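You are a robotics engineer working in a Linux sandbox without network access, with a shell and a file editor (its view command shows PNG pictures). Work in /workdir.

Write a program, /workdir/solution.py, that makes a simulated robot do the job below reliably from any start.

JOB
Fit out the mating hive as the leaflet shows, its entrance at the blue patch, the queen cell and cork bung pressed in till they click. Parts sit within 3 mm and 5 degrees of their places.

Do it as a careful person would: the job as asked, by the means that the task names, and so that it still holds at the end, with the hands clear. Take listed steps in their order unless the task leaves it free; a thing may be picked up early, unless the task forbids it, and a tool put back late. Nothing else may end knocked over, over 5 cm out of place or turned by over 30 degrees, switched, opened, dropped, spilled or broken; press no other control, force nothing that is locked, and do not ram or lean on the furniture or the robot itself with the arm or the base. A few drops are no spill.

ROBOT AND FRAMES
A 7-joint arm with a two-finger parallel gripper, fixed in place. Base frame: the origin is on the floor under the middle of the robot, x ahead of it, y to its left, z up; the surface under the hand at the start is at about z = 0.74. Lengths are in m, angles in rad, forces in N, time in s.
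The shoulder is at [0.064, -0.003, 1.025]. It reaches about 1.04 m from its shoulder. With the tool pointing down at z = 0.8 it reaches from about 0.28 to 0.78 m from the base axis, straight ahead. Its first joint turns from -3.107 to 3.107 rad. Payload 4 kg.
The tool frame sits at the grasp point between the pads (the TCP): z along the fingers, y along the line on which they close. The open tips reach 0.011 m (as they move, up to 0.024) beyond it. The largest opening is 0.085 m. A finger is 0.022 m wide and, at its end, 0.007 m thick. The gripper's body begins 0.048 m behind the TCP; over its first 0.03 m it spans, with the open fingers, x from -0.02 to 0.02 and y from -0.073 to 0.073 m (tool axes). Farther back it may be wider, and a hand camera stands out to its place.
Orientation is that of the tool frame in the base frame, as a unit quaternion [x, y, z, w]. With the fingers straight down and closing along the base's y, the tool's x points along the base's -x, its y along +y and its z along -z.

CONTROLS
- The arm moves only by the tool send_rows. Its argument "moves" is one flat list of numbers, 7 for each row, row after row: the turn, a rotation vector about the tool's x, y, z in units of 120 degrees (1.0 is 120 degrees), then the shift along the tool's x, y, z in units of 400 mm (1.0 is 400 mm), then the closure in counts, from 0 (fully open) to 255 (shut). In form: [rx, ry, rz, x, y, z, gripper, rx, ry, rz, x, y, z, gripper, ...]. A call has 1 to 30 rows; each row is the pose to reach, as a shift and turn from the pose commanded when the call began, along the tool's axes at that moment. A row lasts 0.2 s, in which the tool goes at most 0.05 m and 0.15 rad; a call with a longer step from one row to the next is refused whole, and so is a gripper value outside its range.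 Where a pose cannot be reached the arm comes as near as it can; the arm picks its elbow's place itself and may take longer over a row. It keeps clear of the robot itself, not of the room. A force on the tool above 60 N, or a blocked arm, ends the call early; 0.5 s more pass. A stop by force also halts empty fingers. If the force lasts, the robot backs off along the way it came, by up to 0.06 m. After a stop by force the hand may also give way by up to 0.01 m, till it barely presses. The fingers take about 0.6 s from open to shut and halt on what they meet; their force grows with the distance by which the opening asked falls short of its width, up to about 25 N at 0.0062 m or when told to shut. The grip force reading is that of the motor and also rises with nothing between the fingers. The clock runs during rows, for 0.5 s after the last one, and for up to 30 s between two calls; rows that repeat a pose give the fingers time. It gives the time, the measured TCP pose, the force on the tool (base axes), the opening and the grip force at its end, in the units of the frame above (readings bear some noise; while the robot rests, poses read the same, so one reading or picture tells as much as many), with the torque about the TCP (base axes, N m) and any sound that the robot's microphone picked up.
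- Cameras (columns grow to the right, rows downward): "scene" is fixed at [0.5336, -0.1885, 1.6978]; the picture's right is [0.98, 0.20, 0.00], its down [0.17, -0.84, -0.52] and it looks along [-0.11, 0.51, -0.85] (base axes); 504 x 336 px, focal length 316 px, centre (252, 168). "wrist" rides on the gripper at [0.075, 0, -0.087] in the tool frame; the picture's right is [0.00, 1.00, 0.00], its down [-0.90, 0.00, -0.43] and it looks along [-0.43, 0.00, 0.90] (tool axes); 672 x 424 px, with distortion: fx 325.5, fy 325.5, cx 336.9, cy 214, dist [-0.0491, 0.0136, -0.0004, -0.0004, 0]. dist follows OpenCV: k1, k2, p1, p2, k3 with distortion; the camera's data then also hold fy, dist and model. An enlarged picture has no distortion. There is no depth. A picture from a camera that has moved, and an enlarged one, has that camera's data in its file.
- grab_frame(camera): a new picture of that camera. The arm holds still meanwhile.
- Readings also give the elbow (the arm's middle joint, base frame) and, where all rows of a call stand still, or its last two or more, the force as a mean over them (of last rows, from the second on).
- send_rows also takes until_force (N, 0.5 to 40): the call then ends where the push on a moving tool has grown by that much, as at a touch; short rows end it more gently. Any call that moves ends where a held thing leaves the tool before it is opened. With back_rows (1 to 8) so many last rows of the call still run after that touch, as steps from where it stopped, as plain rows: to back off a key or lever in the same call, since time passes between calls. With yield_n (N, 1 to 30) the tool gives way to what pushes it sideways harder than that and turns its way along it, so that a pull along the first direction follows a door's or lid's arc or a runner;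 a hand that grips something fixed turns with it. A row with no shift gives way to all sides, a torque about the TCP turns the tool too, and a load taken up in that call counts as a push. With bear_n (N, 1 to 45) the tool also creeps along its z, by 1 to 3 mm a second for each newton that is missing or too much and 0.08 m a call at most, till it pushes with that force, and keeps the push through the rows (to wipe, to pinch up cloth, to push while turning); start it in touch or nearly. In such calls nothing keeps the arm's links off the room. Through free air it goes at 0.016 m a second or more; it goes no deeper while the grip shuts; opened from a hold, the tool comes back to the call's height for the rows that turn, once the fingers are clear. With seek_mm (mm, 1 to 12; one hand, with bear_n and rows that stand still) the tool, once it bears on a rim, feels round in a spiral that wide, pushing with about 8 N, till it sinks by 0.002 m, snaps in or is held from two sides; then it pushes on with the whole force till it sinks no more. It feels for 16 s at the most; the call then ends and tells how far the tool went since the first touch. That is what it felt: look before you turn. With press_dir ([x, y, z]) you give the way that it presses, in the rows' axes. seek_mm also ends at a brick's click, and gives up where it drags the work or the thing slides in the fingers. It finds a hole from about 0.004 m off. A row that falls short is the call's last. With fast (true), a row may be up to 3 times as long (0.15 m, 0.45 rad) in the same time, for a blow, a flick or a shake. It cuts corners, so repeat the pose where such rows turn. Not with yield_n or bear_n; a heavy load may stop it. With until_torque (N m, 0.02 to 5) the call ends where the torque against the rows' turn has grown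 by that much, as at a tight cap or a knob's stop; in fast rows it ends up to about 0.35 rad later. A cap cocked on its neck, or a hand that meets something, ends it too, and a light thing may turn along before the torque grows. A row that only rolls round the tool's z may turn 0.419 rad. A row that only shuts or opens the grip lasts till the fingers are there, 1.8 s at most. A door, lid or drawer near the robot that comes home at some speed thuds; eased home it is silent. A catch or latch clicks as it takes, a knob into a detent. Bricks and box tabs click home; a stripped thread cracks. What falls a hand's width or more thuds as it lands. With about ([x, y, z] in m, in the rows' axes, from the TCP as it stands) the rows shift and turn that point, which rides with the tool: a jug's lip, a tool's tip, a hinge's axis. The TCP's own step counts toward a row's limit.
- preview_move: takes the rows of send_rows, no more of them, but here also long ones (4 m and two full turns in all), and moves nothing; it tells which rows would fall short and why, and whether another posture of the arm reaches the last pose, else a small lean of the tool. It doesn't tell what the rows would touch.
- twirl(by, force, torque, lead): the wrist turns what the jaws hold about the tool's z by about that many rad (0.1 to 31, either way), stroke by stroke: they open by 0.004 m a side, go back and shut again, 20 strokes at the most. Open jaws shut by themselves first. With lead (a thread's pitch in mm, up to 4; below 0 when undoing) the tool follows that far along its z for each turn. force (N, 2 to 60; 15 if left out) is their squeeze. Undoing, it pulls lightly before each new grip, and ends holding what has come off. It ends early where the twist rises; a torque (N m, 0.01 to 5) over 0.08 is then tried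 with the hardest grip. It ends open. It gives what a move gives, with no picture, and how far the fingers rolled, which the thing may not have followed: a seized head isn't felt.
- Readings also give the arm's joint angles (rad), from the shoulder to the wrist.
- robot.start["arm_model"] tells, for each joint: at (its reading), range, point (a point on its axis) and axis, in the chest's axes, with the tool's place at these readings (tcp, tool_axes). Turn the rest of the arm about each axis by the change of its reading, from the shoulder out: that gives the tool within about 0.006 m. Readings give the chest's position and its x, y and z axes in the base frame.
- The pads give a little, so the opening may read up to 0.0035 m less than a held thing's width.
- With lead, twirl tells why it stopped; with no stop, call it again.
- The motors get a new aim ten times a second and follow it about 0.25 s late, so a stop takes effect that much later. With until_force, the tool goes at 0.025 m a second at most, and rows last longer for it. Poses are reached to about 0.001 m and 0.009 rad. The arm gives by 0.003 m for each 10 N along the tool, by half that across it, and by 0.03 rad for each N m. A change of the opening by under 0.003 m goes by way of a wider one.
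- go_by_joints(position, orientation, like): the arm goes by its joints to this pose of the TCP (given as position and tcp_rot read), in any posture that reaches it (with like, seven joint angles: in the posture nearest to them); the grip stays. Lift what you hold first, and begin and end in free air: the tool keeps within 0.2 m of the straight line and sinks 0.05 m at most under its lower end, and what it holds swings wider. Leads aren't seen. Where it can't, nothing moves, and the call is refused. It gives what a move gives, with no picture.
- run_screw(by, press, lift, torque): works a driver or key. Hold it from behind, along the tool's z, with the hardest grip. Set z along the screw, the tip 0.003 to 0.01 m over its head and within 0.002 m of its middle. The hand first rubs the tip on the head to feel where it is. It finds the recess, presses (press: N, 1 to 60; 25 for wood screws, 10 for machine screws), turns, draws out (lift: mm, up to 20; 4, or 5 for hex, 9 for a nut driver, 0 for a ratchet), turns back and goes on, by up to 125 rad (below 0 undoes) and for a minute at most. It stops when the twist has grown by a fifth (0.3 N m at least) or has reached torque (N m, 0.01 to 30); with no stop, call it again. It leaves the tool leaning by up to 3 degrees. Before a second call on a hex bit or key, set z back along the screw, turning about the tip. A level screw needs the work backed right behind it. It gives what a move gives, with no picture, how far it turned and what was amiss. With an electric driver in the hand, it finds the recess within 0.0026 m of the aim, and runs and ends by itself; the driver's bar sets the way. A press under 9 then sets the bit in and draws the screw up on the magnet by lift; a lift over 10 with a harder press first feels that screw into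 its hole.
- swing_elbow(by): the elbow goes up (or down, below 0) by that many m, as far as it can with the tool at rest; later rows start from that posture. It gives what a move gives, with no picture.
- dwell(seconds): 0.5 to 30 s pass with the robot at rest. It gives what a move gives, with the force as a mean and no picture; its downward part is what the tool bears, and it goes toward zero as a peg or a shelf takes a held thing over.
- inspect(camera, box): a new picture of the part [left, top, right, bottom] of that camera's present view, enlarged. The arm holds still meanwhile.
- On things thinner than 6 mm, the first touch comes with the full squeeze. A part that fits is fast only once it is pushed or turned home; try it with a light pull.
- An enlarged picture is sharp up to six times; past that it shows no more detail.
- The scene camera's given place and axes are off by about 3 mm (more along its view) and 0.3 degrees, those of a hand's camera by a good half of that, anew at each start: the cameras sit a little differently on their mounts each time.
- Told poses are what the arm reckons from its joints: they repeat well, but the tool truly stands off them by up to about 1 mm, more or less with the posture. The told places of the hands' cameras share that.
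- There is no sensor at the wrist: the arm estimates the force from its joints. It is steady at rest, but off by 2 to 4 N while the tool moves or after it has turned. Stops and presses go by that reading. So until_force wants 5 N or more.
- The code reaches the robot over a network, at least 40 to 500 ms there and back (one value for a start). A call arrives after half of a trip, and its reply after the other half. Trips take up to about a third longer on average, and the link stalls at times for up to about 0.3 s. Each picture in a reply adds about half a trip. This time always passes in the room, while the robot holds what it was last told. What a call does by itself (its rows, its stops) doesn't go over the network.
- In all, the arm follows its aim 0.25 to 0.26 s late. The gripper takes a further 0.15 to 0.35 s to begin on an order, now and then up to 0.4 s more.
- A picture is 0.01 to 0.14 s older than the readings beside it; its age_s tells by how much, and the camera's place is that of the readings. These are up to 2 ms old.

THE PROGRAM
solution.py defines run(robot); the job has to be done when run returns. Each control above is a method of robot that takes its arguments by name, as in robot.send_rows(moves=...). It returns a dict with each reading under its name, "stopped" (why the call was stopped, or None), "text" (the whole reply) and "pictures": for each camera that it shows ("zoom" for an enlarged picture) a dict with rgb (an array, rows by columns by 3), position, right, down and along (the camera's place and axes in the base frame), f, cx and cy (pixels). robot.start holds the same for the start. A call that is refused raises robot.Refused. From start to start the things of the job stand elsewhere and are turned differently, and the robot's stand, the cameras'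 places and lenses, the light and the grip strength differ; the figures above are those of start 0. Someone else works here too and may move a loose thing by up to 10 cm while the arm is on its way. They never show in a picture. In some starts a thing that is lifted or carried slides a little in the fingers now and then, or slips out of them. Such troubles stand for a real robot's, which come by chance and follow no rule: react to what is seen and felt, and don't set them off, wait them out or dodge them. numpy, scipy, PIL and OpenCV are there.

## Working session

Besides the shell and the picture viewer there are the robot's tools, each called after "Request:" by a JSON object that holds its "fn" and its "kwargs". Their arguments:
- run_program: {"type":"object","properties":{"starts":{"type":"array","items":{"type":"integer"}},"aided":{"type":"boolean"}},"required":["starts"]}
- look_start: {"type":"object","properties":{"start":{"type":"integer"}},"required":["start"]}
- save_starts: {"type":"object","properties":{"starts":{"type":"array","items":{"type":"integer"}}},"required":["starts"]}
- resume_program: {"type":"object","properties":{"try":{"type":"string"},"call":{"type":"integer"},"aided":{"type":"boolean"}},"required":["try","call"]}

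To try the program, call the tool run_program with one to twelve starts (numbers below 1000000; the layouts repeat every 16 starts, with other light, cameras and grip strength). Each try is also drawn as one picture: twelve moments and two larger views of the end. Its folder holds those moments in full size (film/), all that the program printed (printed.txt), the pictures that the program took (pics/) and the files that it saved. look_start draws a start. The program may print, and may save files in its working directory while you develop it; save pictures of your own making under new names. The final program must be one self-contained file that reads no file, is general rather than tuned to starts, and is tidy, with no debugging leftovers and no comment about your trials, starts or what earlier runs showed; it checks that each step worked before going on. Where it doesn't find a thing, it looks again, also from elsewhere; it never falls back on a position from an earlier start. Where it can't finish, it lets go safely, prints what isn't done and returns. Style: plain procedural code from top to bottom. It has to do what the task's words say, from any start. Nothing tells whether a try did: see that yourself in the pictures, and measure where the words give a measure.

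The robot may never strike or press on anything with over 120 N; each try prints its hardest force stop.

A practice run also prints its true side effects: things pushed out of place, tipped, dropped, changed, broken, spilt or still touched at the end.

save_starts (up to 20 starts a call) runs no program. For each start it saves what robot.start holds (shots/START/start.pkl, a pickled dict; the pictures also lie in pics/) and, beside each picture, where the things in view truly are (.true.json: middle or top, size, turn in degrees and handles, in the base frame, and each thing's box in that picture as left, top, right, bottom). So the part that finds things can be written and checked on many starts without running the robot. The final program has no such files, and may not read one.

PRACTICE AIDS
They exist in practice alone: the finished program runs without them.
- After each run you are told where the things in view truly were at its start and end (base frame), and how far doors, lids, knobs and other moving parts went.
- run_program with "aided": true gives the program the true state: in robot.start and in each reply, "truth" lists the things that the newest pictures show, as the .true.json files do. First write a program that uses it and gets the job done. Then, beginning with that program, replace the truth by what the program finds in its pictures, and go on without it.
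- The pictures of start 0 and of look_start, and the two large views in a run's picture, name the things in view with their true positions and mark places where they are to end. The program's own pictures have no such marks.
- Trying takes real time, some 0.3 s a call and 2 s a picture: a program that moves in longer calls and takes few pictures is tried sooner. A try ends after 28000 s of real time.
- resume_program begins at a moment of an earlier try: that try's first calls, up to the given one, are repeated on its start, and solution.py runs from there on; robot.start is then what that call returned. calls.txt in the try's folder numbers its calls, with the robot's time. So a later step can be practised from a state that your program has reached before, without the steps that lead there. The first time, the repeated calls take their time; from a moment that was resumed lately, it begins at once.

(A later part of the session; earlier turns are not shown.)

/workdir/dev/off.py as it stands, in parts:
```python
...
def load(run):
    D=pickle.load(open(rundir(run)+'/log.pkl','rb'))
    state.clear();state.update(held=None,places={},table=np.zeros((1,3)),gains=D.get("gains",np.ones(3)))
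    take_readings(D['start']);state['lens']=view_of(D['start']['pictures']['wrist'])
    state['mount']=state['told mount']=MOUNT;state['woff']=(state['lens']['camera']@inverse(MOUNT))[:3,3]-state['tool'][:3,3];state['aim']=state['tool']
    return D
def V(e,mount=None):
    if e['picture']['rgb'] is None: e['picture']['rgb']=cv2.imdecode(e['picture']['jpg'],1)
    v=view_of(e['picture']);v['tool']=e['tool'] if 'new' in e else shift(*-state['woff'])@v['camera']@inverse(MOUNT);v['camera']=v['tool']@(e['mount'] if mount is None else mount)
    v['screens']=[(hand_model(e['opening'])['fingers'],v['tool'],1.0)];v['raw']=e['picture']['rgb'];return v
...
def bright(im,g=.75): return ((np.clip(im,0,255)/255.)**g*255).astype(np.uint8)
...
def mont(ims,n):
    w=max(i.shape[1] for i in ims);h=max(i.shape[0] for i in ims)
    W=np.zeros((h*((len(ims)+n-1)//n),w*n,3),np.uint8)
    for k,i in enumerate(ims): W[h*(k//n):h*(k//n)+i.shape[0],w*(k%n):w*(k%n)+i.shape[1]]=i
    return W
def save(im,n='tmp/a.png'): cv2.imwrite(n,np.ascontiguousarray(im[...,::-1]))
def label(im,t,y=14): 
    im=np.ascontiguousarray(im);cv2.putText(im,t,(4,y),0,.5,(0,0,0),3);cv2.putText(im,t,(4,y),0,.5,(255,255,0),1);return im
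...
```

```bash
cd /workdir; grep -n -v '>> dwell' runs/029_start153/dev.txt | cut -c1-260 | sed -n 8,75p
```

```text
8:[49 89s p13] confirm crown [(np.float64(0.85), '[615.4  54.7 740.7] [ -0.1   -0.21 -50.07]'), (np.float64(0.53), '[600.1  73.1 740.6] [ -0.01   0.08 129.92]')]
9:[52 96s p14] confirm combs [(np.float64(0.71), '[706.3 218.7 748.5] [  0.01   0.09 -45.02]'), (np.float64(0.7), '[706.3 218.7 748.5] [  0.01   0.08 -45.02]')]
10:[56 104s p15] confirm tub [(np.float64(0.57), '[480.8 187.2 740.3] [  0.07   0.19 129.19]'), (np.float64(0.41), '[468.5 177.2 740.2] [ -0.05   0.02 -50.78]')]
11:[60 110s p16] confirm fondant [(np.float64(0.67), '[418.4 228.8 740.3] [  0.    -0.01 -37.17]'), (np.float64(0.3), '[405.3 211.6 740.2] [ -0.02  -0.03 142.71]')]
12:[64 120s p17] confirm gatehead [(np.float64(0.94), '[339.2 263.5 745. ] [  0.01  -0.01 134.97]'), (np.float64(0.63), '[344.3 258.3 745. ] [  0.    -0.   134.92]')]
13:[67 126s p18] confirm grille [(np.float64(0.32), '[279.6 341.  739.5] [  0.21   0.04 135.  ]'), (np.float64(0.31), '[283.8 336.7 739.5] [ -0.09   0.04 -44.97]')]
14:[71 134s p19] confirm grille [(np.float64(0.19), '[305.1 798.9 740. ] [ -0.04   0.01 -60.43]'), (np.float64(0.18), '[284.6 804.7 740. ] [   0.     -0.03 -150.45]')]
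15:[78 148s p21] confirm grille [(np.float64(0.2), '[304.8 799.6 740. ] [ -0.04  -0.   -60.45]'), (np.float64(0.18), '[320.6 771.8 740. ] [  0.01   0.01 -60.32]')]
16:[81 154s p22] confirm grille [(np.float64(0.15), '[537.8 549.8 740.1] [  0.     0.02 130.99]'), (np.float64(0.13), '[542.3 543.3 740.1] [  0.03   0.08 134.47]')]
17:[83 159s p22]    >> swing_elbow ['out of reach, approached as far as the arm can: row 1']
18:[83 159s p22]   elbow [ 77.  30. -18.  90.  27.  56. -74.] [-0.1  0.   0.4] [ 0.08 -0.03  0.05]
19:[85 160s p23] confirm grille [(np.float64(0.16), '[188.1 536.3 740. ] [   0.01   -0.02 -124.8 ]'), (np.float64(0.15), '[198.3 529.3 740. ] [-0.    0.01 55.07]')]
20:[96 182s p26] confirm grille [(np.float64(0.16), '[285.4 804.2 740.2] [   0.03    0.07 -150.19]'), (np.float64(0.1), '[328.3 813.5 740. ] [ -0.     0.02 135.47]')]
21:[99 187s p27] confirm grille [(np.float64(0.18), '[546.9 551.  740. ] [  0.01  -0.02 146.55]'), (np.float64(0.17), '[519.8 523.1 740. ] [ -0.    -0.01 -44.89]')]
22:[102 191s p28] confirm grille [(np.float64(0.16), '[510.4 532.7 740. ] [  0.02  -0.01 -44.24]'), (np.float64(0.15), '[543.5 546.8 739.9] [  0.     0.01 142.9 ]')]
23:[105 195s p29] confirm grille [(np.float64(0.11), '[348.6 784.7 740. ] [ -0.   -0.  119.2]'), (np.float64(0.11), '[331.2 755.5 740. ] [ -0.01   0.02 -59.85]')]
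24:[116 221s p32] confirm grille [(np.float64(0.19), '[305.  799.4 740.1] [  0.01   0.   -60.39]'), (np.float64(0.18), '[316.7 778.8 739.9] [  0.01   0.01 -60.37]')]
25:[117 228s p32]    >> send_rows ["out of reach, approached as far as the arm can: row 17 (row 17: the arm would meet the robot's body; short by 0.022 m and 0.035 rad)"]
26:[118 230s p32]    >> send_rows ["out of reach, approached as far as the arm can: row 6 (row 6: the arm would meet the robot's body; short by 0.027 m and 0.0 rad)"]
27:[118 230s p32] UNWIND [  80.   56. -126.  108.   57.  117. -134.]
28:[119 231s p32]    >> send_rows ["out of reach, approached as far as the arm can: row 1 (row 1: the arm would meet the robot's body; short by 0.013 m and 0.017 rad)"]
29:[120 232s p32]    >> swing_elbow ['out of reach, approached as far as the arm can: row 1']
30:[120 232s p32]   elbow [  80.   56. -126.  108.   57.  117. -134.] [167.2 -60.8 -79. ] [-2.35 -0.06 12.29]
31:[121 233s p32]    >> send_rows ["out of reach, approached as far as the arm can: row 1 (row 1: the arm would meet the robot's body; short by 0.01 m and 0.0 rad)"]
32:[121 233s p32] UNWIND [  80.   56. -126.  108.   57.  117. -134.]
33:[122 234s p32]    >> send_rows ["out of reach, approached as far as the arm can: row 1 (row 1: the arm would meet the robot's body; short by 0.013 m and 0.017 rad)"]
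34:[123 235s p32]    >> swing_elbow ['out of reach, approached as far as the arm can: row 1']
35:[123 235s p32]   elbow [  80.   56. -126.  108.   57.  117. -134.] [167.2 -60.8 -79. ] [-2.35 -0.06 12.29]
36:[124 236s p32]    >> send_rows ["out of reach, approached as far as the arm can: row 1 (row 1: the arm would meet the robot's body; short by 0.013 m and 0.017 rad)"]
37:[125 238s p32]    >> swing_elbow ['out of reach, approached as far as the arm can: row 1']
38:[125 238s p32]   elbow [  80.   56. -126.  108.   57.  117. -134.] [167.2 -60.8 -79. ] [-2.35 -0.06 12.29]
39:[126 239s p32]    >> send_rows ["out of reach, approached as far as the arm can: row 1 (row 1: the arm would meet the robot's body; short by 0.01 m and 0.0 rad)"]
40:[126 239s p32] UNWIND [  80.   56. -126.  108.   57.  117. -134.]
41:[127 240s p32]    >> send_rows ["out of reach, approached as far as the arm can: row 1 (row 1: the arm would meet the robot's body; short by 0.006 m and 0.035 rad)"]
42:[128 241s p32]    >> swing_elbow ['out of reach, approached as far as the arm can: row 1']
43:[128 241s p32]   elbow [  80.   56. -126.  108.   57.  117. -134.] [ -53.7 -155.2 -140.9] [ 20.69  -0.8  -71.08]
44:[129 242s p32]    >> send_rows ["out of reach, approached as far as the arm can: row 1 (row 1: the arm would meet the robot's body; short by 0.01 m and 0.0 rad)"]
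45:[129 242s p32] UNWIND [  80.   56. -126.  108.   57.  117. -134.]
46:[130 242s p32]    >> send_rows ["out of reach, approached as far as the arm can: row 1 (row 1: the arm would meet the robot's body; short by 0.006 m and 0.035 rad)"]
47:[131 244s p32]    >> swing_elbow ['out of reach, approached as far as the arm can: row 1']
48:[131 244s p32]   elbow [  80.   56. -126.  108.   57.  117. -134.] [ -53.7 -155.2 -140.9] [ 20.69  -0.8  -71.08]
49:[132 244s p32]    >> send_rows ["out of reach, approached as far as the arm can: row 1 (row 1: the arm would meet the robot's body; short by 0.01 m and 0.0 rad)"]
50:[132 244s p32] UNWIND [  80.   56. -126.  108.   57.  117. -134.]
51:[133 246s p32]    >> send_rows ["out of reach, approached as far as the arm can: row 1 (row 1: the arm would meet the robot's body; short by 0.006 m and 0.035 rad)"]
52:[134 246s p32]    >> swing_elbow ['out of reach, approached as far as the arm can: row 1']
53:[134 246s p32]   elbow [  80.   56. -126.  108.   57.  117. -134.] [ -53.7 -155.2 -140.9] [ 20.69  -0.8  -71.08]
54:[135 248s p32]    >> send_rows ["out of reach, approached as far as the arm can: row 1 (row 1: the arm would meet the robot's body; short by 0.006 m and 0.035 rad)"]
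55:[136 248s p32]    >> swing_elbow ['out of reach, approached as far as the arm can: row 1']
56:[136 248s p32]   elbow [  80.   56. -126.  108.   57.  117. -134.] [ -53.7 -155.2 -140.9] [ 20.69  -0.8  -71.08]
57:[137 250s p32]    >> send_rows ["out of reach, approached as far as the arm can: row 1 (row 1: the arm would meet the robot's body; short by 0.01 m and 0.0 rad)"]
58:[137 250s p32] UNWIND [  80.   56. -126.  108.   57.  117. -134.]
59:[138 251s p32]    >> send_rows ["out of reach, approached as far as the arm can: row 1 (row 1: the arm would meet the robot's body; short by 0.014 m and 0.0 rad)"]
60:[139 252s p32]    >> swing_elbow ['out of reach, approached as far as the arm can: row 1']
61:[139 252s p32]   elbow [  80.   56. -126.  108.   57.  117. -134.] [ 280.4 -380.4  -47.4] [ 3.17 -0.25 -7.56]
62:[140 253s p32]    >> send_rows ["out of reach, approached as far as the arm can: row 1 (row 1: the arm would meet the robot's body; short by 0.01 m and 0.0 rad)"]
63:[140 253s p32] UNWIND [  80.   56. -126.  108.   57.  117. -134.]
64:[141 254s p32]    >> send_rows ["out of reach, approached as far as the arm can: row 1 (row 1: the arm would meet the robot's body; short by 0.015 m and 0.0 rad)"]
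65:[142 255s p32]    >> swing_elbow ['out of reach, approached as far as the arm can: row 1']
66:[142 255s p32]   elbow [  80.   56. -126.  108.   57.  117. -134.] [ 280.4 -380.4  -47.4] [ 3.17 -0.25 -7.56]
67:[143 256s p32]    >> send_rows ["out of reach, approached as far as the arm can: row 1 (row 1: the arm would meet the robot's body; short by 0.01 m and 0.0 rad)"]
68:[143 256s p32] UNWIND [  80.   56. -126.  108.   57.  117. -134.]
69:[144 257s p32]    >> send_rows ["out of reach, approached as far as the arm can: row 1 (row 1: the arm would meet the robot's body; short by 0.015 m and 0.0 rad)"]
70:[145 258s p32]    >> swing_elbow ['out of reach, approached as far as the arm can: row 1']
71:[145 258s p32]   elbow [  80.   56. -126.  108.   57.  117. -134.] [ 280.4 -380.4  -47.4] [ 3.17 -0.25 -7.56]
72:[146 259s p32]    >> send_rows ["out of reach, approached as far as the arm can: row 1 (row 1: the arm would meet the robot's body; short by 0.015 m and 0.0 rad)"]
73:[147 260s p32]    >> swing_elbow ['out of reach, approached as far as the arm can: row 1']
74:[147 260s p32]   elbow [  80.   56. -126.  108.   57.  117. -134.] [ 280.4 -380.4  -47.4] [ 3.17 -0.25 -7.56]
75:[148 261s p32]    >> send_rows ["out of reach, approached as far as the arm can: row 1 (row 1: the arm would meet the robot's body; short by 0.01 m and 0.0 rad)"]
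```

```bash
cd /workdir; for s in 157 159 156; do echo == $s; awk '/LOST/{p=1} p' runs/029_start$s/dev.txt | cut -c1-300 | head -16; done
```

```text
== 157
[414 751s p74] LOST frame 2 [679.1 249.  861.9] [  0.75  -0.08 -44.82] hive [233.4   1.3  92.3] [0.87 0.21 0.16] from [  0.3   2.  114.3] [0.73 0.1  0.13]
[415 753s p74] FIND AGAIN frame 2 [679.1 249.  861.9] [  0.75  -0.08 -44.82]
[432 774s p79]   sighted frame 2 [679. 249. 770.] [(np.float64(0.56), '[680.2 288.6 799.1] [-137.9    56.92   63.17]'), (np.float64(0.4), '[680.3 288.4 796.9] [-125.81   52.93   78.81]'), (np.float64(0.36), '[634.1 333.9 747.8] [ 60.37 -24.81 124.33]')]
[461 827s p88]   closely frame 2 9 [(np.float64(0.56), '[679.9 289.1 799.1] [-138.06   57.37   62.57]'), (np.float64(0.36), '[643.8 340.2 749.1] [ 56.79 -22.89 124.72]'), (np.float64(0.36), '[636.3 332.3 745.9] [ 57.16 -23.34 124.79]')]
[461 827s p88] PLAN frame 2 None
[462 860s p88] PRINT Not fitted: frame 2, frame 3, frame 4, frame 5, crown, cell, bung, roof
[462 860s p88] USAGE 288 MB 154 s cpu
== 159
[463 757s p82] LOST frame 4 [457.5 416.7 887.5] [ -0.08   0.08 -44.72] hive [ 58.3  13.4 117.3] [0.04 0.02 0.39] from [-255.8   14.4  139. ] [-0.03 -0.08  0.24]
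[464 759s p82] FIND AGAIN frame 4 [457.5 416.7 887.5] [ -0.08   0.08 -44.72]
[481 775s p87]   sighted frame 4 [458. 417. 770.] [(np.float64(0.58), '[537.7 288.5 802.8] [-138.09   58.37   63.01]'), (np.float64(0.44), '[493.9 331.5 750.5] [ 57.47 -23.33 124.94]'), (np.float64(0.52), '[545.8 282.4 748.1] [-94.77  38.77 105.19]')]
[510 820s p96]   closely frame 4 9 [(np.float64(0.42), '[537.9 287.7 798.9] [-137.68   57.13   62.89]'), (np.float64(0.33), '[500.8 324.6 754.2] [ 55.87 -22.77 125.15]'), (np.float64(0.3), '[493.7 331.5 747.1] [ 19.38  47.4  -42.15]')]
[526 849s p101]   sighted frame 4 [588. 417. 770.] [(np.float64(0.5), '[538.6 288.  801.9] [-137.49   57.74   63.63]'), (np.float64(0.36), '[501.5 325.1 758.4] [ 19.15  46.85 -42.45]'), (np.float64(0.34), '[495.  331.9 750.3] [ 18.88  45.95 -42.44]')]
[555 896s p110]   closely frame 4 9 [(np.float64(0.38), '[538.2 287.9 798.7] [-137.81   56.9    62.62]'), (np.float64(0.32), '[506.4 333.9 739.5] [ 48.21 -18.69 127.74]'), (np.float64(0.3), '[495.4 330.5 746.2] [ 18.23  44.67 -42.51]')]
[571 924s p115]   sighted frame 4 [458. 547. 770.] [(np.float64(0.41), '[514.4 372.9 808.4] [ 36.87  98.7  -86.97]'), (np.float64(0.43), '[530.3 293.2 808.3] [-77.35 -48.46 -31.32]'), (np.float64(0.25), '[366.1 463.6 852.3] [-29.21 -72.89 -38.72]')]
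[574 942s p115]    >> swing_elbow ['out of reach, approached as far as the arm can: row 1']
[574 942s p115]   elbow [ 56.  22.  29.  94. -16.  52.  14.] [-0.1 -0.2  0.1] [ 0.37  0.22 -0.12]
[601 969s p124]   closely frame 4 9 [(np.float64(0.49), '[537.8 287.8 799.6] [-137.97   57.33   62.67]'), (np.float64(0.41), '[500.5 324.8 753.7] [ 18.3   44.87 -42.51]'), (np.float64(0.4), '[538.2 287.2 799.6] [ -47.6  -114.57  -25.95]')]
[601 969s p124] PLAN frame 4 None
[602 1001s p124] PRINT Not fitted: frame 4, frame 5, crown, cell, bung, roof
[602 1001s p124] USAGE 328 MB 301 s cpu
== 156
[418 709s p75] LOST frame 2 [537.9 317.7 783.4] [ -0.08  -0.08 -45.08] hive [234.7   1.   13.3] [ 0.04 -0.11  0.19] from [ 0.7  0.6 35.5] [-0.05 -0.22 -0.04]
[419 711s p75] FIND AGAIN frame 2 [537.9 317.7 783.4] [ -0.08  -0.08 -45.08]
[435 728s p80]   sighted frame 2 [538. 318. 770.] [(np.float64(0.94), '[537.1 317.8 748.2] [ -0.05   0.01 -45.02]'), (np.float64(0.52), '[527.1 307.2 748.3] [  0.64  -0.57 -45.04]'), (np.float64(0.46), '[538.4 319.2 772.4] [ -1.97   0.81 -45.14]')]
[464 774s p89]   closely frame 2 9 [(np.float64(0.84), '[537.2 317.9 748.3] [ -0.08  -0.01 -45.07]'), (np.float64(0.45), '[521.5 302.4 748.2] [  0.06  -0.01 -45.04]'), (np.float64(0.34), '[538.4 331.9 822.1] [101.56 -42.6  100.35]')]
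[464 774s p89] PLAN frame 2 {'pose': '[-0.   0.  97.4] [127.28 127.28   0.  ]', 'width': 18, 'cost': np.float64(14.302783104026538), 'name': 'frame 2', 'source': '[537.2 317.9 748.3] [ -0.08  -0.01 -45.07]', 'target': '[325.5 530.5 787.7] [ -0.12   0.08 -45.14]', 'opening': 27, 'room': 4.5, 'height'
[467 792s p89]    >> swing_elbow ['out of reach, approached as far as the arm can: row 1']
[467 792s p89]   elbow [ 42.  42.  16.  70. -11.  69.  19.] [-1.  -0.2  0.2] [-0.15  0.23  0.27]
[469 793s p90]   wide crown 0.95 0.6
[473 798s p91]  seen frame 2 [-0.2  0.4  0.1] [ 0.   -0.03 -0.02] 0.85 joints [ 41.  45.  15.  74. -12.  62.  19.]
[476 802s p91]  down None [-0.2  0.2  0.4] [-0.19  0.08  0.24] [ 0.2 -0.8  0.6]
[477 803s p91]  shut 18.0 22.8 [-0.2  0.2  0.3] [-0.19  0.08  0.24] [ 0.2 -0.7  0.7]
[478 806s p91]  lifted None 18.0 [-0.2 -1.6 -1. ]
[479 809s p91]    >> send_rows ['stopped in row 12: the held thing left the tool; the commanded pose is now the measured one']
[479 809s p91] LOST frame 2 [442.1 441.4 886.9] [ -0.08  -0.08 -45.08] hive [ 79.3  19.8 116.8] [ 0.04 -0.11  0.19] from [-154.5   19.8  138.7] [ 0.02 -0.06 -0.01]
[480 811s p91] FIND AGAIN frame 2 [442.1 441.4 886.9] [ -0.08  -0.08 -45.08]
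[497 829s p96]   sighted frame 2 [442. 441. 770.] [(np.float64(0.48), '[317.5 523.3 802.6] [93.86 -1.66 87.  ]'), (np.float64(0.49), '[309.2 514.2 810.7] [  0.56  87.7  -58.39]'), (np.float64(0.48), '[304.3 508.2 816.7] [ -1.05  87.74 -58.97]')]
```

```bash
cd /workdir; awk '/LOST/{p=1} p' runs/029_start156/dev.txt | cut -c1-330 | tail -n +17 | head -60; echo; echo == 158; grep -n 'PLAN\|LOST\|closely\|>> send\|set down\|shut' runs/029_start158/dev.txt | cut -c1-420 | head -50
```

```text
[526 878s p105]   closely frame 2 9 [(np.float64(0.4), '[318.  523.6 802. ] [94.01 -1.9  86.96]'), (np.float64(0.3), '[381.3 476.6 814.9] [-57.15 -80.05  -1.08]'), (np.float64(0.31), '[397.8 496.2 799.9] [ 115.01  -78.4  -112.3 ]')]
[542 912s p110]   sighted frame 2 [572. 441. 770.] [(np.float64(0.28), '[507.7 586.6 792.6] [ -55.78   12.3  -121.34]'), (np.float64(0.27), '[325.8 543.4 790.8] [ -1.6   -5.54 -45.85]'), (np.float64(0.23), '[567.1 598.7 848.6] [  58.15 -120.03  -15.18]')]
[571 962s p119]   closely frame 2 9 [(np.float64(0.34), '[318.3 523.9 801.8] [94.07 -1.81 86.85]'), (np.float64(0.3), '[381.1 476.6 815.1] [-109.4    78.91  117.59]'), (np.float64(0.33), '[304.5 508.5 815.8] [  1.41  87.4  -58.23]')]
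[587 995s p124]   sighted frame 2 [442. 571. 770.] [(np.float64(0.24), '[502.  587.3 800.7] [13.11 52.81 47.25]'), (np.float64(0.21), '[548.8 608.9 875.8] [130.71  79.52  -9.56]'), (np.float64(0.2), '[570.7 602.3 873.8] [127.7   87.87 -29.42]')]
[616 1043s p133]   closely frame 2 9 [(np.float64(0.34), '[304.5 508.3 815.8] [  1.42  87.31 -58.34]'), (np.float64(0.29), '[387.5 483.4 809.4] [-57.11 -83.09   0.26]'), (np.float64(0.3), '[368.8 462.5 828.3] [-57.29 -82.92   0.49]')]
[618 1063s p133]    >> swing_elbow ['out of reach, approached as far as the arm can: row 1']
[618 1063s p133]   elbow [82. 10. 27. 98. -7. 57.  7.] [ 0.5 -0.1 -0.4] [0.14 0.09 0.04]
[633 1077s p138]   sighted frame 2 [312. 441. 770.] [(np.float64(0.43), '[381.8 476.3 810.4] [-56.47 -79.54  -2.  ]'), (np.float64(0.41), '[317.9 523.4 802. ] [93.73 -2.04 87.28]'), (np.float64(0.4), '[307.4 511.6 812.8] [ -2.09  86.33 -59.96]')]
[636 1098s p138]    >> swing_elbow ['out of reach, approached as far as the arm can: row 1']
[636 1098s p138]   elbow [ 55.  48.  12.  43. -10.  74.   4.] [ 0.8  0.2 -1.5] [-0.26  0.26  0.12]
[660 1125s p146]   closely frame 2 8 [(np.float64(0.3), '[557.  590.3 860.5] [  51.96 -135.49  -30.29]'), (np.float64(0.26), '[517.  586.2 795.4] [-4.69 34.9  48.46]'), (np.float64(0.23), '[508.4 603.2 795.2] [26.32 32.3  39.75]')]
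[676 1155s p151]   sighted frame 2 [442. 311. 770.] [(np.float64(0.47), '[318.2 524.1 802.6] [93.92 -2.65 86.89]'), (np.float64(0.34), '[383.1 475.3 812.8] [-57.01 -79.8   -1.95]'), (np.float64(0.3), '[454.5 172.4 748.9] [ 97.52  45.52 -97.44]')]
[705 1207s p160]   closely frame 2 9 [(np.float64(0.36), '[318.1 523.8 802.1] [94.14 -2.11 86.78]'), (np.float64(0.31), '[381.8 477.1 815.1] [-57.28 -82.71   0.19]'), (np.float64(0.31), '[375.7 470.4 821.2] [-57.18 -82.82   0.24]')]
[722 1243s p165]   sighted frame 2 [782. 441. 770.] [(np.float64(0.21), '[683.5 545.  890.9] [-78.56 -19.33  69.29]'), (np.float64(0.2), '[619.8 585.5 909.8] [77.23 72.44 19.69]'), (np.float64(0.19), '[607.9 271.6 750. ] [ -0.58   4.99 134.69]')]
[739 1276s p170]   sighted frame 2 [682. 682. 770.] [(np.float64(0.35), '[505.  564.2 826.7] [  78.27 -148.91    4.79]'), (np.float64(0.38), '[493.2 554.3 743.5] [-3.94 12.   55.27]'), (np.float64(0.27), '[502.6 564.8 748. ] [-0.08  0.14 46.84]')]
[765 1323s p178]   closely frame 2 8 [(np.float64(0.51), '[478.  584.7 747.8] [ 0.12  0.14 56.07]'), (np.float64(0.43), '[475.7 584.5 824.8] [-83.98 158.56   0.14]'), (np.float64(0.41), '[498.6 571.2 747.9] [-0.09  0.09 55.84]')]
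[765 1323s p178] PLAN frame 2 None
[766 1350s p178] PRINT Not fitted: frame 2, frame 3, frame 4, frame 5, crown, cell, bung, roof
[766 1350s p178] USAGE 291 MB 329 s cpu

== 158
27:[80 178s p20] PLAN grille {'pose': '[ 0.  0. 30.] [180.   0.   0.]', 'width': 8, 'cost': np.float64(2.9068683368585937), 'name': 'grille', 'source': '[343.  144.  739.7] [ 0.09 -0.02 86.81]', 'target': '[554.6  65.7 764.1] [ 0.    0.   90.06]', 'opening': 22, 'room': 6.0, 'height': 0, 'seated': True}
34:[92 201s p22]  shut 8.1 42.6 [-0.1  0.  -0.1] [-0.27  0.07 -0.06] [ 0.1 -0.1  0.6]
42:[115 236s p25] PLAN body {'pose': '[ -0.  -62.   94.5] [  0. 180.   0.]', 'width': 12, 'cost': np.float64(2.8093530434694114), 'name': 'body', 'source': '[598.3 345.9 739.5] [  0.11   0.06 -92.92]', 'target': '[555.1  29.9 770.2] [  0.     0.   -89.93]', 'opening': 26, 'room': 6.0, 'height': 0, 'seated': True}
47:[126 266s p27]  shut 12.0 42.9 [-0.1 -0.2  0.3] [ 0.11  0.02 -0.01] [-0.9  0.3  0.6]
55:[149 302s p30] PLAN gate {'pose': '[-0.  0. 89.] [127.28 127.28   0.  ]', 'width': 36, 'cost': np.float64(0.14970383715428442), 'name': 'fondant', 'source': '[348.  -15.6 740. ] [ -0.03   0.02 -86.66]', 'target': '[631.6 330.  740. ] [  0.   0. -60.]', 'opening': 50, 'room': 6.0, 'height': 0}
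66:[163 344s p32]  shut 36.0 42.5 [ 0.8  0.1 -0.3] [ 0.11  0.05 -0.21] [-0.9  0.8 -0.8]
68:[164 346s p32] LOST fondant [349.2 -15.7 775.3] [  0.09   0.09 -86.45] hive [  45.4 -205.9    5. ] [0.   0.11 3.47] from [ 0.2  1.1 35.3] [0.04 0.12 0.21]
69:[165 348s p32]    >> send_rows ['stopped in row 1: the held thing left the tool; the commanded pose is now the measured one']
72:[201 407s p43]   closely fondant 7 [(np.float64(0.73), '[348.7 -14.7 740.1] [ -0.02   0.13 -87.4 ]'), (np.float64(0.42), '[308.6 -16.6 772.3] [67.83 71.07 71.24]'), (np.float64(0.3), '[304.4 -16.1 818.6] [87.89 94.35 50.29]')]
73:[201 407s p43] PLAN gate {'pose': '[-0.  0. 89.] [127.28 127.28   0.  ]', 'width': 36, 'cost': np.float64(0.1838581459567352), 'name': 'fondant', 'source': '[348.7 -14.7 740.1] [ -0.02   0.13 -87.4 ]', 'target': '[631.6 330.  740. ] [  0.   0. -60.]', 'opening': 50, 'room': 6.0, 'height': 0}
84:[215 460s p45]  shut 36.0 42.2 [ 0.7  0.1 -0.3] [ 0.18  0.01 -0.25] [0.7 0.4 0.3]
89:[223 479s p46]  set down [ 0.2 -0.8  0.1] [ 0.01 -0.18  0.  ] [-0.2  0.  -1.7]
92:[272 556s p60]   closely fondant 9 [(np.float64(0.84), '[631.1 331.2 740.2] [  0.02   0.1  -60.04]'), (np.float64(0.39), '[639.2 341.6 746.9] [ 11.54  -1.6  -60.05]'), (np.float64(0.37), '[669.3 353.1 776.6] [ 78.1  -48.67 -44.42]')]
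93:[272 556s p60] PLAN gate {'pose': '[-0.  14.5 55.1] [118.71 118.71 -16.68]', 'width': 44, 'cost': np.float64(28.670026669009093), 'name': 'gate', 'source': '[324.9  44.9 745. ] [ -0.01  -0.   -90.05]', 'target': '[484.   65.1 770. ] [ 0.02 -0.05 90.12]', 'opening': 58, 'room': 6.0, 'height': 0, 'seated': True}
101:[286 593s p62]  shut 44.1 42.3 [ 0.5  0.  -0. ] [-0.14  0.17 -0.29] [ 0.4 -0.3  0.1]
103:[288 600s p62]    >> send_rows ['heard: thud, thud', 'stopped in row 18: the held thing left the tool; the commanded pose is now the measured one']
104:[288 600s p62] LOST gate [389.5  53.2 902.8] [  -0.1   -22.46 -164.94] hive [ -23.4 -165.5  132.6] [ 11.68 -11.8  -75.93] from [ -8.3  64.6 157.8] [ 11.69 -11.77 -75.81]
113:[399 783s p96]   closely gate 9 [(np.float64(0.35), '[452.7  27.4 785.1] [-83.77  37.82  38.16]'), (np.float64(0.29), '[437.2  55.1 805.7] [-105.91  104.81  -38.95]'), (np.float64(0.18), '[452.3  22.4 782. ] [-76.89  32.06  38.59]')]
115:[438 847s p108]   closely gate 9 [(np.float64(0.34), '[452.2  72.1 787.1] [  48.22 -103.9    93.95]'), (np.float64(0.31), '[434.3  41.2 803.8] [110.37 104.14  48.64]'), (np.float64(0.22), '[447.6  56.9 744.6] [  0.     0.02 -89.99]')]
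117:[480 915s p121]   closely gate 9 [(np.float64(0.35), '[454.   27.1 789.6] [-86.06  44.82  41.67]'), (np.float64(0.33), '[440.6  51.6 811.9] [-113.43  110.47  -35.88]'), (np.float64(0.2), '[446.9  47.3 740.5] [-0.02 -0.02 90.27]')]
```

```bash
cd /workdir; cat dev/p5.py
```

```text
# ---------------------------------------------------------------- choosing a grasp

# For each part: what it sits on, its place there, and how high above that place it first meets its guides.
SEATS = {"grille": ("floor", shift(-35, 0, -6), 7), "body": ("floor", shift(), 11),
         "gate": ("body", shift(-35, -71.4, 0), 25), "excluder": ("body", shift(57.8), 97),
         "tub": ("body", shift(91.3), 100), "fondant": ("body", shift(91.3, 0, 3), 97),
         **{f"frame {k + 1}": ("body", shift(33 * k - 99, 0, 18), 12) for k in range(5)},
         "crown": ("body", shift(z=94), 7), "cell": ("crown", shift(-49.5, 0, -12), 24),
         "bung": ("crown", shift(91, 0, 6), 6), "roof": ("body", shift(z=92), 28)}
ONE_WAY_ROUND = ("floor", "combs", "body", "crown")
ROUND = ("bung", "cell")
LOOSE = ("tub", "fondant")
# Where a part is pinched: a frame along whose y the fingers close, the width between them, half the breadth of the
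# faces that they press, and how far down and up these faces the pads may go.
ACROSS = turn(z=90)
ENDS = turn(x=90), turn(x=-90)
PINCHES = {"grille": [(shift(), 8, 20, 5.5, None)],
           "gate": [(ACROSS, 44, 3.3, 31, 20), *((shift(z=26) @ end, 52, 22, -2.1, None) for end in ENDS)],
           "excluder": [(shift(y=y) @ ACROSS, 4, 54 - abs(y), 74, None) for y in (0, -28, 28)],
           "tub": [(ACROSS, 50, 53, 79, 20)],
           "fondant": [(ACROSS, 36, 45, 66, None), *((shift(z=40) @ end, 80, 18, 14, None) for end in ENDS)],
           "frame": [(ACROSS, 18, 61, 68, None), *((shift(y=y) @ ACROSS, 18, 61 - abs(y), 73, None) for y in (0, -35, 35)),
                     *((shift(z=75) @ end, 10, 9, 51.5, None) for end in ENDS)],
           "crown": [(shift(10) @ ACROSS, 20, 20, 13.5, None)], "roof": [(shift(), 20, 20, 43.5, None)],
           "bung": [(shift(), 34, 17, 7.5, 18.5)],
           "cell": [(shift(), 24, 12, 25.3, 36.7), (shift(), 24, 16, 25.3, 36.7), (shift(), 14, 14, None, 23),
                    *((shift(z=19) @ end, 38, 12, -9, None) for end in ENDS)]}
# The attitudes in which a part that may topple is set down to be gripped anew; from each it can reach the one before.
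UPRIGHT, SIDES, INVERTED = (turn(),), (turn(y=90), turn(y=-90)), (DOWN,)
LADDERS = {"gate": [UPRIGHT, ENDS], "excluder": [], "tub": [UPRIGHT, ENDS, SIDES, INVERTED], "fondant": [UPRIGHT, ENDS, SIDES],
           "frame": [UPRIGHT, SIDES], "cell": [UPRIGHT, SIDES, INVERTED], "bung": [UPRIGHT, SIDES, INVERTED]}
AMPLE = 2.0


def pinch(spot, tilt, width, cost=0.0):
    """A grasp in a part's frame, with the middle of the finger tips at the spot."""
    return {"pose": spot @ DOWN @ turn(y=tilt) @ shift(z=-tip_reach(width)), "width": width, "cost": cost}


def grasps_for(name):
    tilts = [side * tilt for tilt in (8, 16, 24, 32, 40, 48, 56, 75, 90, 105, 124, 132, 140, 160) for side in (1, -1)] + [0, 180]
    if name == "body":
        spots = [(x, y, 0, 12, abs(x) / 5) for x in (0, -33, 30, -66, -90, 90) for y in (-62, 62)]
        spots += [(x, y, 90, 11, 12 + abs(y) / 4) for x in (-124.5, 124.5) for y in (0, -25, 25)]
        return [pinch(shift(x, y, 70 + 11 * abs(sin(tilt))) @ turn(z=yaw + flip), tilt, width, cost)
                for x, y, yaw, width, cost in spots for flip in (0, 180) for tilt in tilts if abs(tilt) <= 40]
    grasps = [pinch(shift(8 * np.sign(tilt), y, 73 + 11 * abs(sin(tilt))), tilt, 3, 40)
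              for y in (-51.5, 51.5) for tilt in tilts if name == "tub" and abs(tilt) <= 40]
    for rank, (site, width, half, low, high) in enumerate(PINCHES[kind_of(name)]):
        for tilt in [tilt for tilt in tilts if (low if abs(tilt) <= 90 else high)]:
            aside = np.sign(tilt) * min(half - 1.2 - 11 * abs(cos(tilt)), (20 - half) * sin(tilt) ** 2)
            height = low + 11 * abs(sin(tilt)) if abs(tilt) <= 90 else high - 11 * abs(sin(tilt))
            grasps += [pinch(site @ turn(z=flip) @ shift(aside, 0, height), tilt, width, 12 * rank)
                       for flip in ((0, 180) if name in ONE_WAY_ROUND else (0,))]
    return grasps


def spins_of(name):
    """The turns that leave a part as it is."""
    spins = [turn(z=yaw) for yaw in range(0, 360, 360 if name in ONE_WAY_ROUND else 10 if name in ROUND else 180)]
    return spins + [spin @ shift(z=model_of(name)["high"][2]) @ DOWN for spin in spins if name in ("excluder", "fondant")]


def seat_of(name):
    base, place, _ = SEATS[name]
    return state["places"][base] @ place


def upright(tool):
    """The tool's frame, turned about the line on which the fingers close till its z points most nearly up."""
    return tool @ turn(y=np.degrees(np.arctan2(tool[2, 0], tool[2, 2])))


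def way_out(name, tool):
    """The direction in which the open fingers come off a part: upward if they can, else straight back."""
    way = upright(tool)[:3, 2]
    return -tool[:3, 2] if way[2] < 0.7 or name == "tub" and tool[2, 2] > -0.8 else way


def hand_room(tool, opening, name, enough=6.0):
    """How much room the hand has at a pose and on its way to it."""
    skin, way = apply(tool, hand_model(opening)["skin"]), way_out(name, tool)
    if skin[:, 2].min() < TABLE - 1 or skin[hand_model(opening)["skin"][:, 2] < -10, 2].min() < TABLE + 6:
        return -9.0
    return clearance(np.concatenate([skin, skin + 12 * way, skin[::3] + 35 * way, skin[1::3] + 35 * way + 30 * UP]), (name,), enough)


def strain(tool, rise):
    """How awkward a pose and the one above it are for the arm; endless out of reach."""
    lean = angle_between(tool[:3, 2], -UP)
    joints = posture(tool) if lean < 100 else None
    if joints is None or posture(shift(z=rise) @ tool) is None:
        return np.inf
    if lean > 60 and any(posture(shift(z=height) @ from_polar(polar(tool) * (1, 1, 1, 1, share, share)) @ shift(z=-30)) is None
                         for height in (0, 120) for share in (1, 0.8, 0.6, 0.4)):
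        return np.inf
    roll = max(abs(joints[6]), abs(joints[4] + joints[6]))
    return (0.6 * lean + 2 * max(0.0, lean - 60) + 0.02 * roll + 0.2 * max(0.0, roll - 140) + max(0.0, roll - 180)
            + 0.3 * max(0.0, 40 - joints[3]) + 0.3 * max(0.0, joints[5] - 100))


def taking_cost(name, tool, width):
    """What it costs to get the fingers round a part, how wide they should open, and the room that they have."""
    room, spare = max((min(hand_room(tool, width + spare, name), spare / 2), spare) for spare in (14, 9, 5, 3))
    cost = 0.7 * (6 - room) ** 2 + 60 * max(0.0, AMPLE - room) if room > 0.3 else np.inf
    return cost, {"opening": min(85, width + spare), "room": room}


def putting_cost(name, tool, width):
    """What it costs to let a part go, and how far above its place that must be for the fingers to fit."""
    for height in range(34 if name in LOOSE else 12 if kind_of(name) == "frame" else 1):
        if hand_room(shift(z=height) @ tool, width + 4, name, 1.0) > 0.4:
            return 3.0 * height, {"height": height}
    return np.inf, {}


def cheapest(name, grasp, poses, rise, cost_at, limit):
    """The best of a part's poses for a grasp: its cost, the pose, and the details that cost_at gives."""
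    best = limit, None, None
    for effort, k in sorted((strain(pose @ grasp["pose"], rise), k) for k, pose in enumerate(poses)):
        if effort >= best[0]:
            break
        cost, detail = cost_at(name, poses[k] @ grasp["pose"], grasp["width"])
        cost += sum(60 for failed in state["failures"] if pose_gap(failed, poses[k] @ grasp["pose"]) < 25)
        if effort + cost < best[0]:
            best = effort + cost, poses[k], detail
    return best


def plan_move(name, targets, rise):
    """The best way to take a part from where it is to one of the targets, or None."""
    pose, best = state["places"][name], {"cost": 1000}
    if name in ROUND and abs(pose[2, 2]) < 0.9:
        pose = pose @ turn(z=heading(pose[2, :2]))
    sources = [pose @ spin for spin in spins_of(name)]
    for grasp in sorted(grasps_for(name), key=lambda grasp: grasp["cost"] + 30 * (pose @ grasp["pose"])[2, 2]):
        limit = best["cost"] - grasp["cost"]
        if min((strain(target @ grasp["pose"], rise) for target in targets), default=limit) >= limit:
            continue
        taking, source, at_source = cheapest(name, grasp, sources, 45, taking_cost, limit)
        putting, target, at_target = cheapest(name, grasp, targets, rise, putting_cost, limit - taking)
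        if target is not None:
            best = dict(grasp, cost=grasp["cost"] + taking + putting, name=name, source=source, target=target,
                        **at_source, **at_target)
    return best if "target" in best else None


def bench_poses(name, attitudes, count):
    """Poses of a part on so many of the freest patches of the table; a lying part lies across the arm's reach."""
    spots = [from_polar((bearing, radius, TABLE + 8, 0, 0, 0))[:3, 3]
             for bearing in np.arange(-150, 150, 2.5) for radius in range(360, 661, 25)]
    radius = model_of(name)["size"] / 2
    rooms = [(min(clearance([spot], enough=radius + 90), 1.5 * on_table(spot)), spot) for spot in spots if on_table(spot) > 30]
    chosen = []
    for _, spot in best_first((room - 0.05 * abs(length(spot - SHOULDER) - 580), spot) for room, spot in rooms):
        if len(chosen) < count and all(length(spot - other) > 100 for other in chosen):
            chosen.append(spot)
    poses = [shift(*spot[:2]) @ turn(z=yaw) @ resting(name, attitude, TABLE)
             for spot in chosen for yaw in range(0, 360, 20) for attitude in attitudes]
    return [pose for pose in poses if clearance(apply(pose, skin_of(name)), (name,)) > 8
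            and -0.5 < pose[:2, 2] @ unit((pose[:3, 3] - SHOULDER)[:2]) < 0.2]


def first_ample(plans):
    """The first of the plans that leaves the fingers ample room, else the first at all."""
    tight = None
    for plan in plans:
        if ample(plan):
            return plan
        tight = tight or plan
    return tight


def plan_aside(name):
    """A move to a free patch of the table, into the best attitude that the part can reach."""
    return first_ample(plan_move(name, bench_poses(name, attitudes, 6 if kind_of(name) == "frame" else 2), 45)
                       for attitudes in LADDERS.get(kind_of(name), [UPRIGHT]))


def ample(plan):
    return plan is not None and plan["room"] >= AMPLE


def plan_onward(name):
    """A move into the part's seat or, failing that, to a pose from which it gets there more easily."""
    plan = plan_move(name, [seat_of(name) @ spin for spin in spins_of(name)], SEATS[name][2] + 30)
    plan = plan and dict(plan, seated=True)
    return plan if ample(plan) else first_ample([plan, plan_aside(name)])


def plan_if(name, changes):
    """The move that a part would get if other things stood elsewhere, or nowhere (None)."""
    places = state["places"]
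    state["places"] = {other: pose for other, pose in {**places, **changes}.items() if pose is not None}
    plan = plan_onward(name)
    state["places"] = places
    return plan


def plan_for(name):
    """The next move toward seating a part.  That may be to put a thing aside that is in the way."""
    places = state["places"]
    if name == "body":
        for small in ROUND:
            built = {other: None for other in list(SEATS)[:list(SEATS).index(small)]}
            built.update(body=seat_of("body"), crown=seat_of("body") @ SEATS["crown"][1])
            if small in places and small not in state["set aside"] and not ample(plan_if(small, built)):
                aside = plan_aside(small)
                if ample(aside):
                    return aside
    plan = plan_onward(name)
    others = [other for other in SEATS if other in places and other not in (name, *RACK, "gate", *state["done"], *state["set aside"])]
    for other in sorted(others, key=lambda other: model_of(other)["size"]) if not ample(plan) else ():
        if length(apply(places[other], skin_of(other)) - middle_of(name, places[name])).min() < 200:
            aside = plan_aside(other) if ample(plan_if(name, {other: None})) else None
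            if ample(aside) or aside and not plan:
                return aside
    return plan
```

```bash
cd /workdir; tail -22 runs/029_start158/dev.txt | cut -c1-400; cat dev/off.py; cat tmp/show.py
```

```text
[288 600s p62]    >> send_rows ['heard: thud, thud', 'stopped in row 18: the held thing left the tool; the commanded pose is now the measured one']
[288 600s p62] LOST gate [389.5  53.2 902.8] [  -0.1   -22.46 -164.94] hive [ -23.4 -165.5  132.6] [ 11.68 -11.8  -75.93] from [ -8.3  64.6 157.8] [ 11.69 -11.77 -75.81]
[289 602s p62] FIND AGAIN gate [389.5  53.2 902.8] [  -0.1   -22.46 -164.94]
[305 622s p67]   sighted gate [389.  60. 770.] [(np.float64(0.22), '[463.2  48.6 785.1] [ 125.06 -125.84   -0.47]'), (np.float64(0.23), '[462.9  75.9 757.5] [ 67.13 -64.37  68.08]'), (np.float64(0.2), '[461.3  48.3 739.9] [ -0.01   0.01 -90.02]')]
[307 634s p67]    >> swing_elbow ['out of reach, approached as far as the arm can: row 1']
[307 634s p67]   elbow [  24.   28.    5.   70.   12.   88. -118.] [0.2 0.2 0.1] [ 0.11 -0.06 -0.33]
[322 652s p72]   sighted gate [519.  60. 770.] [(np.float64(0.21), '[450.1  48.8 790.1] [125.11 126.89  -2.37]'), (np.float64(0.2), '[450.4  47.6 744.7] [-1.17  1.09 90.83]'), (np.float64(0.21), '[450.7  23.8 765.4] [-76.01  69.    65.7 ]')]
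[338 679s p77]   sighted gate [389. 190. 770.] [(np.float64(0.15), '[445.1  89.2 745. ] [  0.33  -0.31 -89.97]'), (np.float64(0.19), '[461.3  56.9 740. ] [ 0.01  0.01 89.63]'), (np.float64(0.15), '[445.4  57.8 740. ] [-0.14 -0.16 88.32]')]
[354 706s p82]   sighted gate [259.  60. 770.] [(np.float64(0.2), '[452.4  46.5 741.6] [-1.09  3.34 88.88]'), (np.float64(0.21), '[455.3  76.3 765.5] [ 66.69 -64.63  66.92]'), (np.float64(0.19), '[455.   48.1 741.9] [ 4.11  4.31 90.72]')]
[370 732s p87]   sighted gate [389. -70. 770.] [(np.float64(0.55), '[451.8  21.5 782.1] [-77.18  31.6   38.49]'), (np.float64(0.51), '[434.9  41.  804. ] [109.98 104.83  48.69]'), (np.float64(0.38), '[452.1  26.1 791.3] [-86.9   45.8   38.05]')]
[399 783s p96]   closely gate 9 [(np.float64(0.35), '[452.7  27.4 785.1] [-83.77  37.82  38.16]'), (np.float64(0.29), '[437.2  55.1 805.7] [-105.91  104.81  -38.95]'), (np.float64(0.18), '[452.3  22.4 782. ] [-76.89  32.06  38.59]')]
[409 804s p99]   sighted gate [729.  60. 770.] []
[438 847s p108]   closely gate 9 [(np.float64(0.34), '[452.2  72.1 787.1] [  48.22 -103.9    93.95]'), (np.float64(0.31), '[434.3  41.2 803.8] [110.37 104.14  48.64]'), (np.float64(0.22), '[447.6  56.9 744.6] [  0.     0.02 -89.99]')]
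[451 872s p112]   sighted gate [629. 300. 770.] []
[480 915s p121]   closely gate 9 [(np.float64(0.35), '[454.   27.1 789.6] [-86.06  44.82  41.67]'), (np.float64(0.33), '[440.6  51.6 811.9] [-113.43  110.47  -35.88]'), (np.float64(0.2), '[446.9  47.3 740.5] [-0.02 -0.02 90.27]')]
[496 944s p126]   sighted gate [389. 400. 770.] []
[498 952s p126]    >> swing_elbow ['out of reach, approached as far as the arm can: row 1']
[498 952s p126]   elbow [  -8.   25.   28.   78.    3.   85. -111.] [-0.3 -1.   1.7] [-0.1  -0.17 -0.05]
[513 970s p131]   sighted gate [ 389. -280.  770.] []
[523 986s p134]   sighted gate [ 629. -180.  770.] [(np.float64(0.07), '[ 759.6 -170.5  795.3] [107.34 133.73  12.68]'), (np.float64(0.05), '[ 765.7 -153.2  745.4] [ -4.2  -11.15 103.25]'), (np.float64(0.04), '[ 766.3 -177.3  745.1] [ -0.14   0.12 -76.1 ]')]
[524 992s p134] PRINT Not fitted: gate, excluder, tub, fondant, frame 1, frame 2, frame 3, frame 4, frame 5, crown, cell, bung, roof
[524 992s p134] USAGE 249 MB 204 s cpu
"""offline helpers"""
import sys,pickle,numpy as np,cv2,time,os,glob
os.chdir('/workdir')
np.set_printoptions(suppress=True,precision=2,linewidth=200)
for _f in sorted(glob.glob('dev/p[0-9].py')): exec(compile(open(_f).read(),_f,'exec'))
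TN={'hive body':'body','floor grille':'grille','feeder tub':'tub','comb frame':'frame','fondant block':'fondant','entrance gate':'gate','crown board':'crown','hive roof':'roof','queen excluder':'excluder','queen cell':'cell','cork bung':'bung','leaflet':'leaflet'}
def rundir(run):
    if isinstance(run,int): return sorted(glob.glob('runs/%03d_*'%run))[0]
    return run if run.startswith('runs') else 'runs/'+run
def load(run):
    D=pickle.load(open(rundir(run)+'/log.pkl','rb'))
    state.clear();state.update(held=None,places={},table=np.zeros((1,3)),gains=D.get("gains",np.ones(3)))
    take_readings(D['start']);state['lens']=view_of(D['start']['pictures']['wrist'])
    state['mount']=state['told mount']=MOUNT;state['woff']=(state['lens']['camera']@inverse(MOUNT))[:3,3]-state['tool'][:3,3];state['aim']=state['tool']
    return D
def V(e,mount=None):
    if e['picture']['rgb'] is None: e['picture']['rgb']=cv2.imdecode(e['picture']['jpg'],1)
    v=view_of(e['picture']);v['tool']=e['tool'] if 'new' in e else shift(*-state['woff'])@v['camera']@inverse(MOUNT);v['camera']=v['tool']@(e['mount'] if mount is None else mount)
    v['screens']=[(hand_model(e['opening'])['fingers'],v['tool'],1.0)];v['raw']=e['picture']['rgb'];return v
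def brief(T): return '%s %s'%(np.round(T[:3,3],2),np.round(rotation_of(T),2))
def bright(im,g=.75): return ((np.clip(im,0,255)/255.)**g*255).astype(np.uint8)
def dots(im,px,col=(0,255,255),r=10,k=1):
    for q in px:
        q=(q+.5)*k-.5
        if abs(q).max()<5000: cv2.circle(im,(int(q[0]*16),int(q[1]*16)),r,col,-1,cv2.LINE_AA,4)
    return im
def draw(v,items,k=1,screens=None):
    im=bright(v.get('raw',v['rgb']))
    if k!=1: im=cv2.resize(im,None,fx=k,fy=k,interpolation=cv2.INTER_CUBIC)
    im=np.ascontiguousarray(im)
    cols=[(0,255,255),(255,0,255),(0,255,0),(255,0,0),(80,80,255)]
    for i,(n,p) in enumerate(items):
        dots(im,project(v,visible_dots(n,p,v,screens_for(n) if screens is None else screens)[0])[0],cols[i%5],k=k)
    return im
def mont(ims,n):
    w=max(i.shape[1] for i in ims);h=max(i.shape[0] for i in ims)
    W=np.zeros((h*((len(ims)+n-1)//n),w*n,3),np.uint8)
    for k,i in enumerate(ims): W[h*(k//n):h*(k//n)+i.shape[0],w*(k%n):w*(k%n)+i.shape[1]]=i
    return W
def save(im,n='tmp/a.png'): cv2.imwrite(n,np.ascontiguousarray(im[...,::-1]))
def label(im,t,y=14): 
    im=np.ascontiguousarray(im);cv2.putText(im,t,(4,y),0,.5,(0,0,0),3);cv2.putText(im,t,(4,y),0,.5,(255,255,0),1);return im
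SURV=sorted(glob.glob('runs/009_*'))+sorted(glob.glob('runs/010_*'))
def rect(v,T,z,xr,yr,s=4,axis=2,step=10,g=.7):
    xs=np.arange(xr[0],xr[1],1/s);ys=np.arange(yr[1],yr[0],-1/s);X,Y=np.meshgrid(xs,ys)
    L=[X,Y];L.insert(axis,X*0+z)
    q=project(v,apply(T,np.stack(L,-1)))[0].astype(np.float32)
    im=bright(cv2.remap(v['raw'],q[...,0],q[...,1],cv2.INTER_CUBIC),g)
    for x in range(int(np.ceil(xr[0]/step))*step,xr[1],step):
        cv2.putText(im,str(x),(int((x-xr[0])*s)-10,10),0,.35,(0,255,255))
        for y in range(int(np.ceil(yr[0]/step))*step,yr[1],step):
            cv2.circle(im,(int((x-xr[0])*s),int((yr[1]-y)*s)),1,(0,255,255),-1)
            cv2.putText(im,str(y),(0,int((yr[1]-y)*s)+3),0,.35,(0,255,255))
    return im
def true_pose(t):
    k=TN[t['name']];c=np.array(t['centre'])*1000
    if k=='body': return shift(*c)@turn(z=t['yaw'])@shift(0,5,-50)
    return shift(*c)@turn(z=t['yaw'])@turn(y=t.get('tilt',0) if k=='cell' else 0)@shift(0,0,-MODELS[k]['middle'][2])
def true_places(entries):
    T={};fr={}
    for e in entries:
        for t in e['truth'] or []:
            if t['name'] not in TN: continue
            if TN[t['name']]=='frame': fr[round(t['centre'][1]*100)]=true_pose(t)
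            else: T[TN[t['name']]]=true_pose(t)
    for i,k in enumerate(sorted(fr,reverse=True)): T['frame %d'%(i+1)]=fr[k]
    return T
def edge_report(name,obs,edges,reach=2.0,axes=None):
    """obs = [(view,pose,screens)]; for each edge: 3D offset (model frame) of the strongest image edge"""
    for a,b in np.array(edges,float).reshape(-1,2,3):
        P0,W0=dotted([(a,b)],max(1.0,length(b-a)/20));A=[];r=[]
        for v,T,scr in obs:
            P=apply(T,P0);W=W0@T[:3,:3].T;eye=v['camera'][:3,3]
            q,d=project(v,P);ok=in_frame(v,q,8)&~hidden(eye,P,[(model_of(name),T,-.4)]+v['screens']+scr)
            if ok.sum()<3: continue
            P,W,q,d=P[ok],W[ok],q[ok],d[ok];t=unit(project(v,P+.1*W)[0]-q);n=t[:,::-1]*[1,-1]
            sc=v['focal']/d.mean();Lp=max(reach*sc,2.5);s=np.arange(-Lp-1,Lp+1.01,.25)
            pr=sum(sample(v['rgb'],q[:,None]+n[:,None]*s[None,:,None]+t[:,None]*k) for k in(-3,-1.5,0,1.5,3))/5
            G=length(pr[:,6:]-pr[:,:-6]).mean(0);s=s[3:-3];j=G.argmax()
            if j in(0,len(s)-1) or G[j]<3: continue
            w=np.maximum(G-.7*G[j],0)*(abs(s-s[j])<2);o=(w*s).sum()/w.sum()
            J=np.array([((project(v,P+.1*T[:3,k])[0]-q)*n).sum(1).mean()*10 for k in range(3)])
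            A.append(J/sc);r.append(o/sc)
        if not A: print(a,b,'unseen');continue
        A=np.array(A);r=np.array(r);w=np.ones(len(r))
        if axes is not None: A=A*axes
        for _ in range(8):
            x=np.linalg.solve(A.T@(A*w[:,None])+.01*np.eye(3),A.T@(w*r));w=1/(1+((A@x-r)/.25)**2)
        print(a,b,'n',len(r),'offset',x,'res %.2f'%np.median(abs(A@x-r)))
"""show.py RUN idx,idx,... [cols] [scale]: logged pictures with their fits"""
exec(open('/workdir/dev/off.py').read())
run=sys.argv[1];run=int(run) if run.isdigit() else run
D=load(run);L=D['log'];ims=[]
k=float(sys.argv[4]) if len(sys.argv)>4 else 1
for i in sys.argv[2].split(','):
    e=L[int(i.rstrip('r'))];v=V(e);state['places']=e['places']
    items=[] if i.endswith('r') else list({f['name']:f['pose'] for f in e['fits']}.items())
    ims.append(label(draw(v,items,k=k),'%s %s '%(i,e['by'])+' '.join('%s %.2f'%(f['name'],f['support']) for f in e['fits'][-3:])))
save(mont(ims,int(sys.argv[3]) if len(sys.argv)>3 else 3))
```

```bash
cd /workdir; cat > tmp/multi.py <<'E'
"""multi.py RUN:i RUN:i ... [cols]: raw pictures from several runs"""
exec(open('/workdir/dev/off.py').read())
ims=[];C={}
args=sys.argv[1:];cols=int(args.pop()) if args[-1].isdigit() else 2
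for a in args:
    r,i=a.split(':')
    if r not in C: C[r]=load(r)
    e=C[r]['log'][int(i)];ims.append(label(bright(V(e)['raw']),a+' '+e['by']))
save(mont(ims,cols))
E
python3 tmp/multi.py 029_start157:80 029_start159:88 029_start156:97 029_start158:88 029_start158:93 029_start153:18 2
```

```text
(no output)
```

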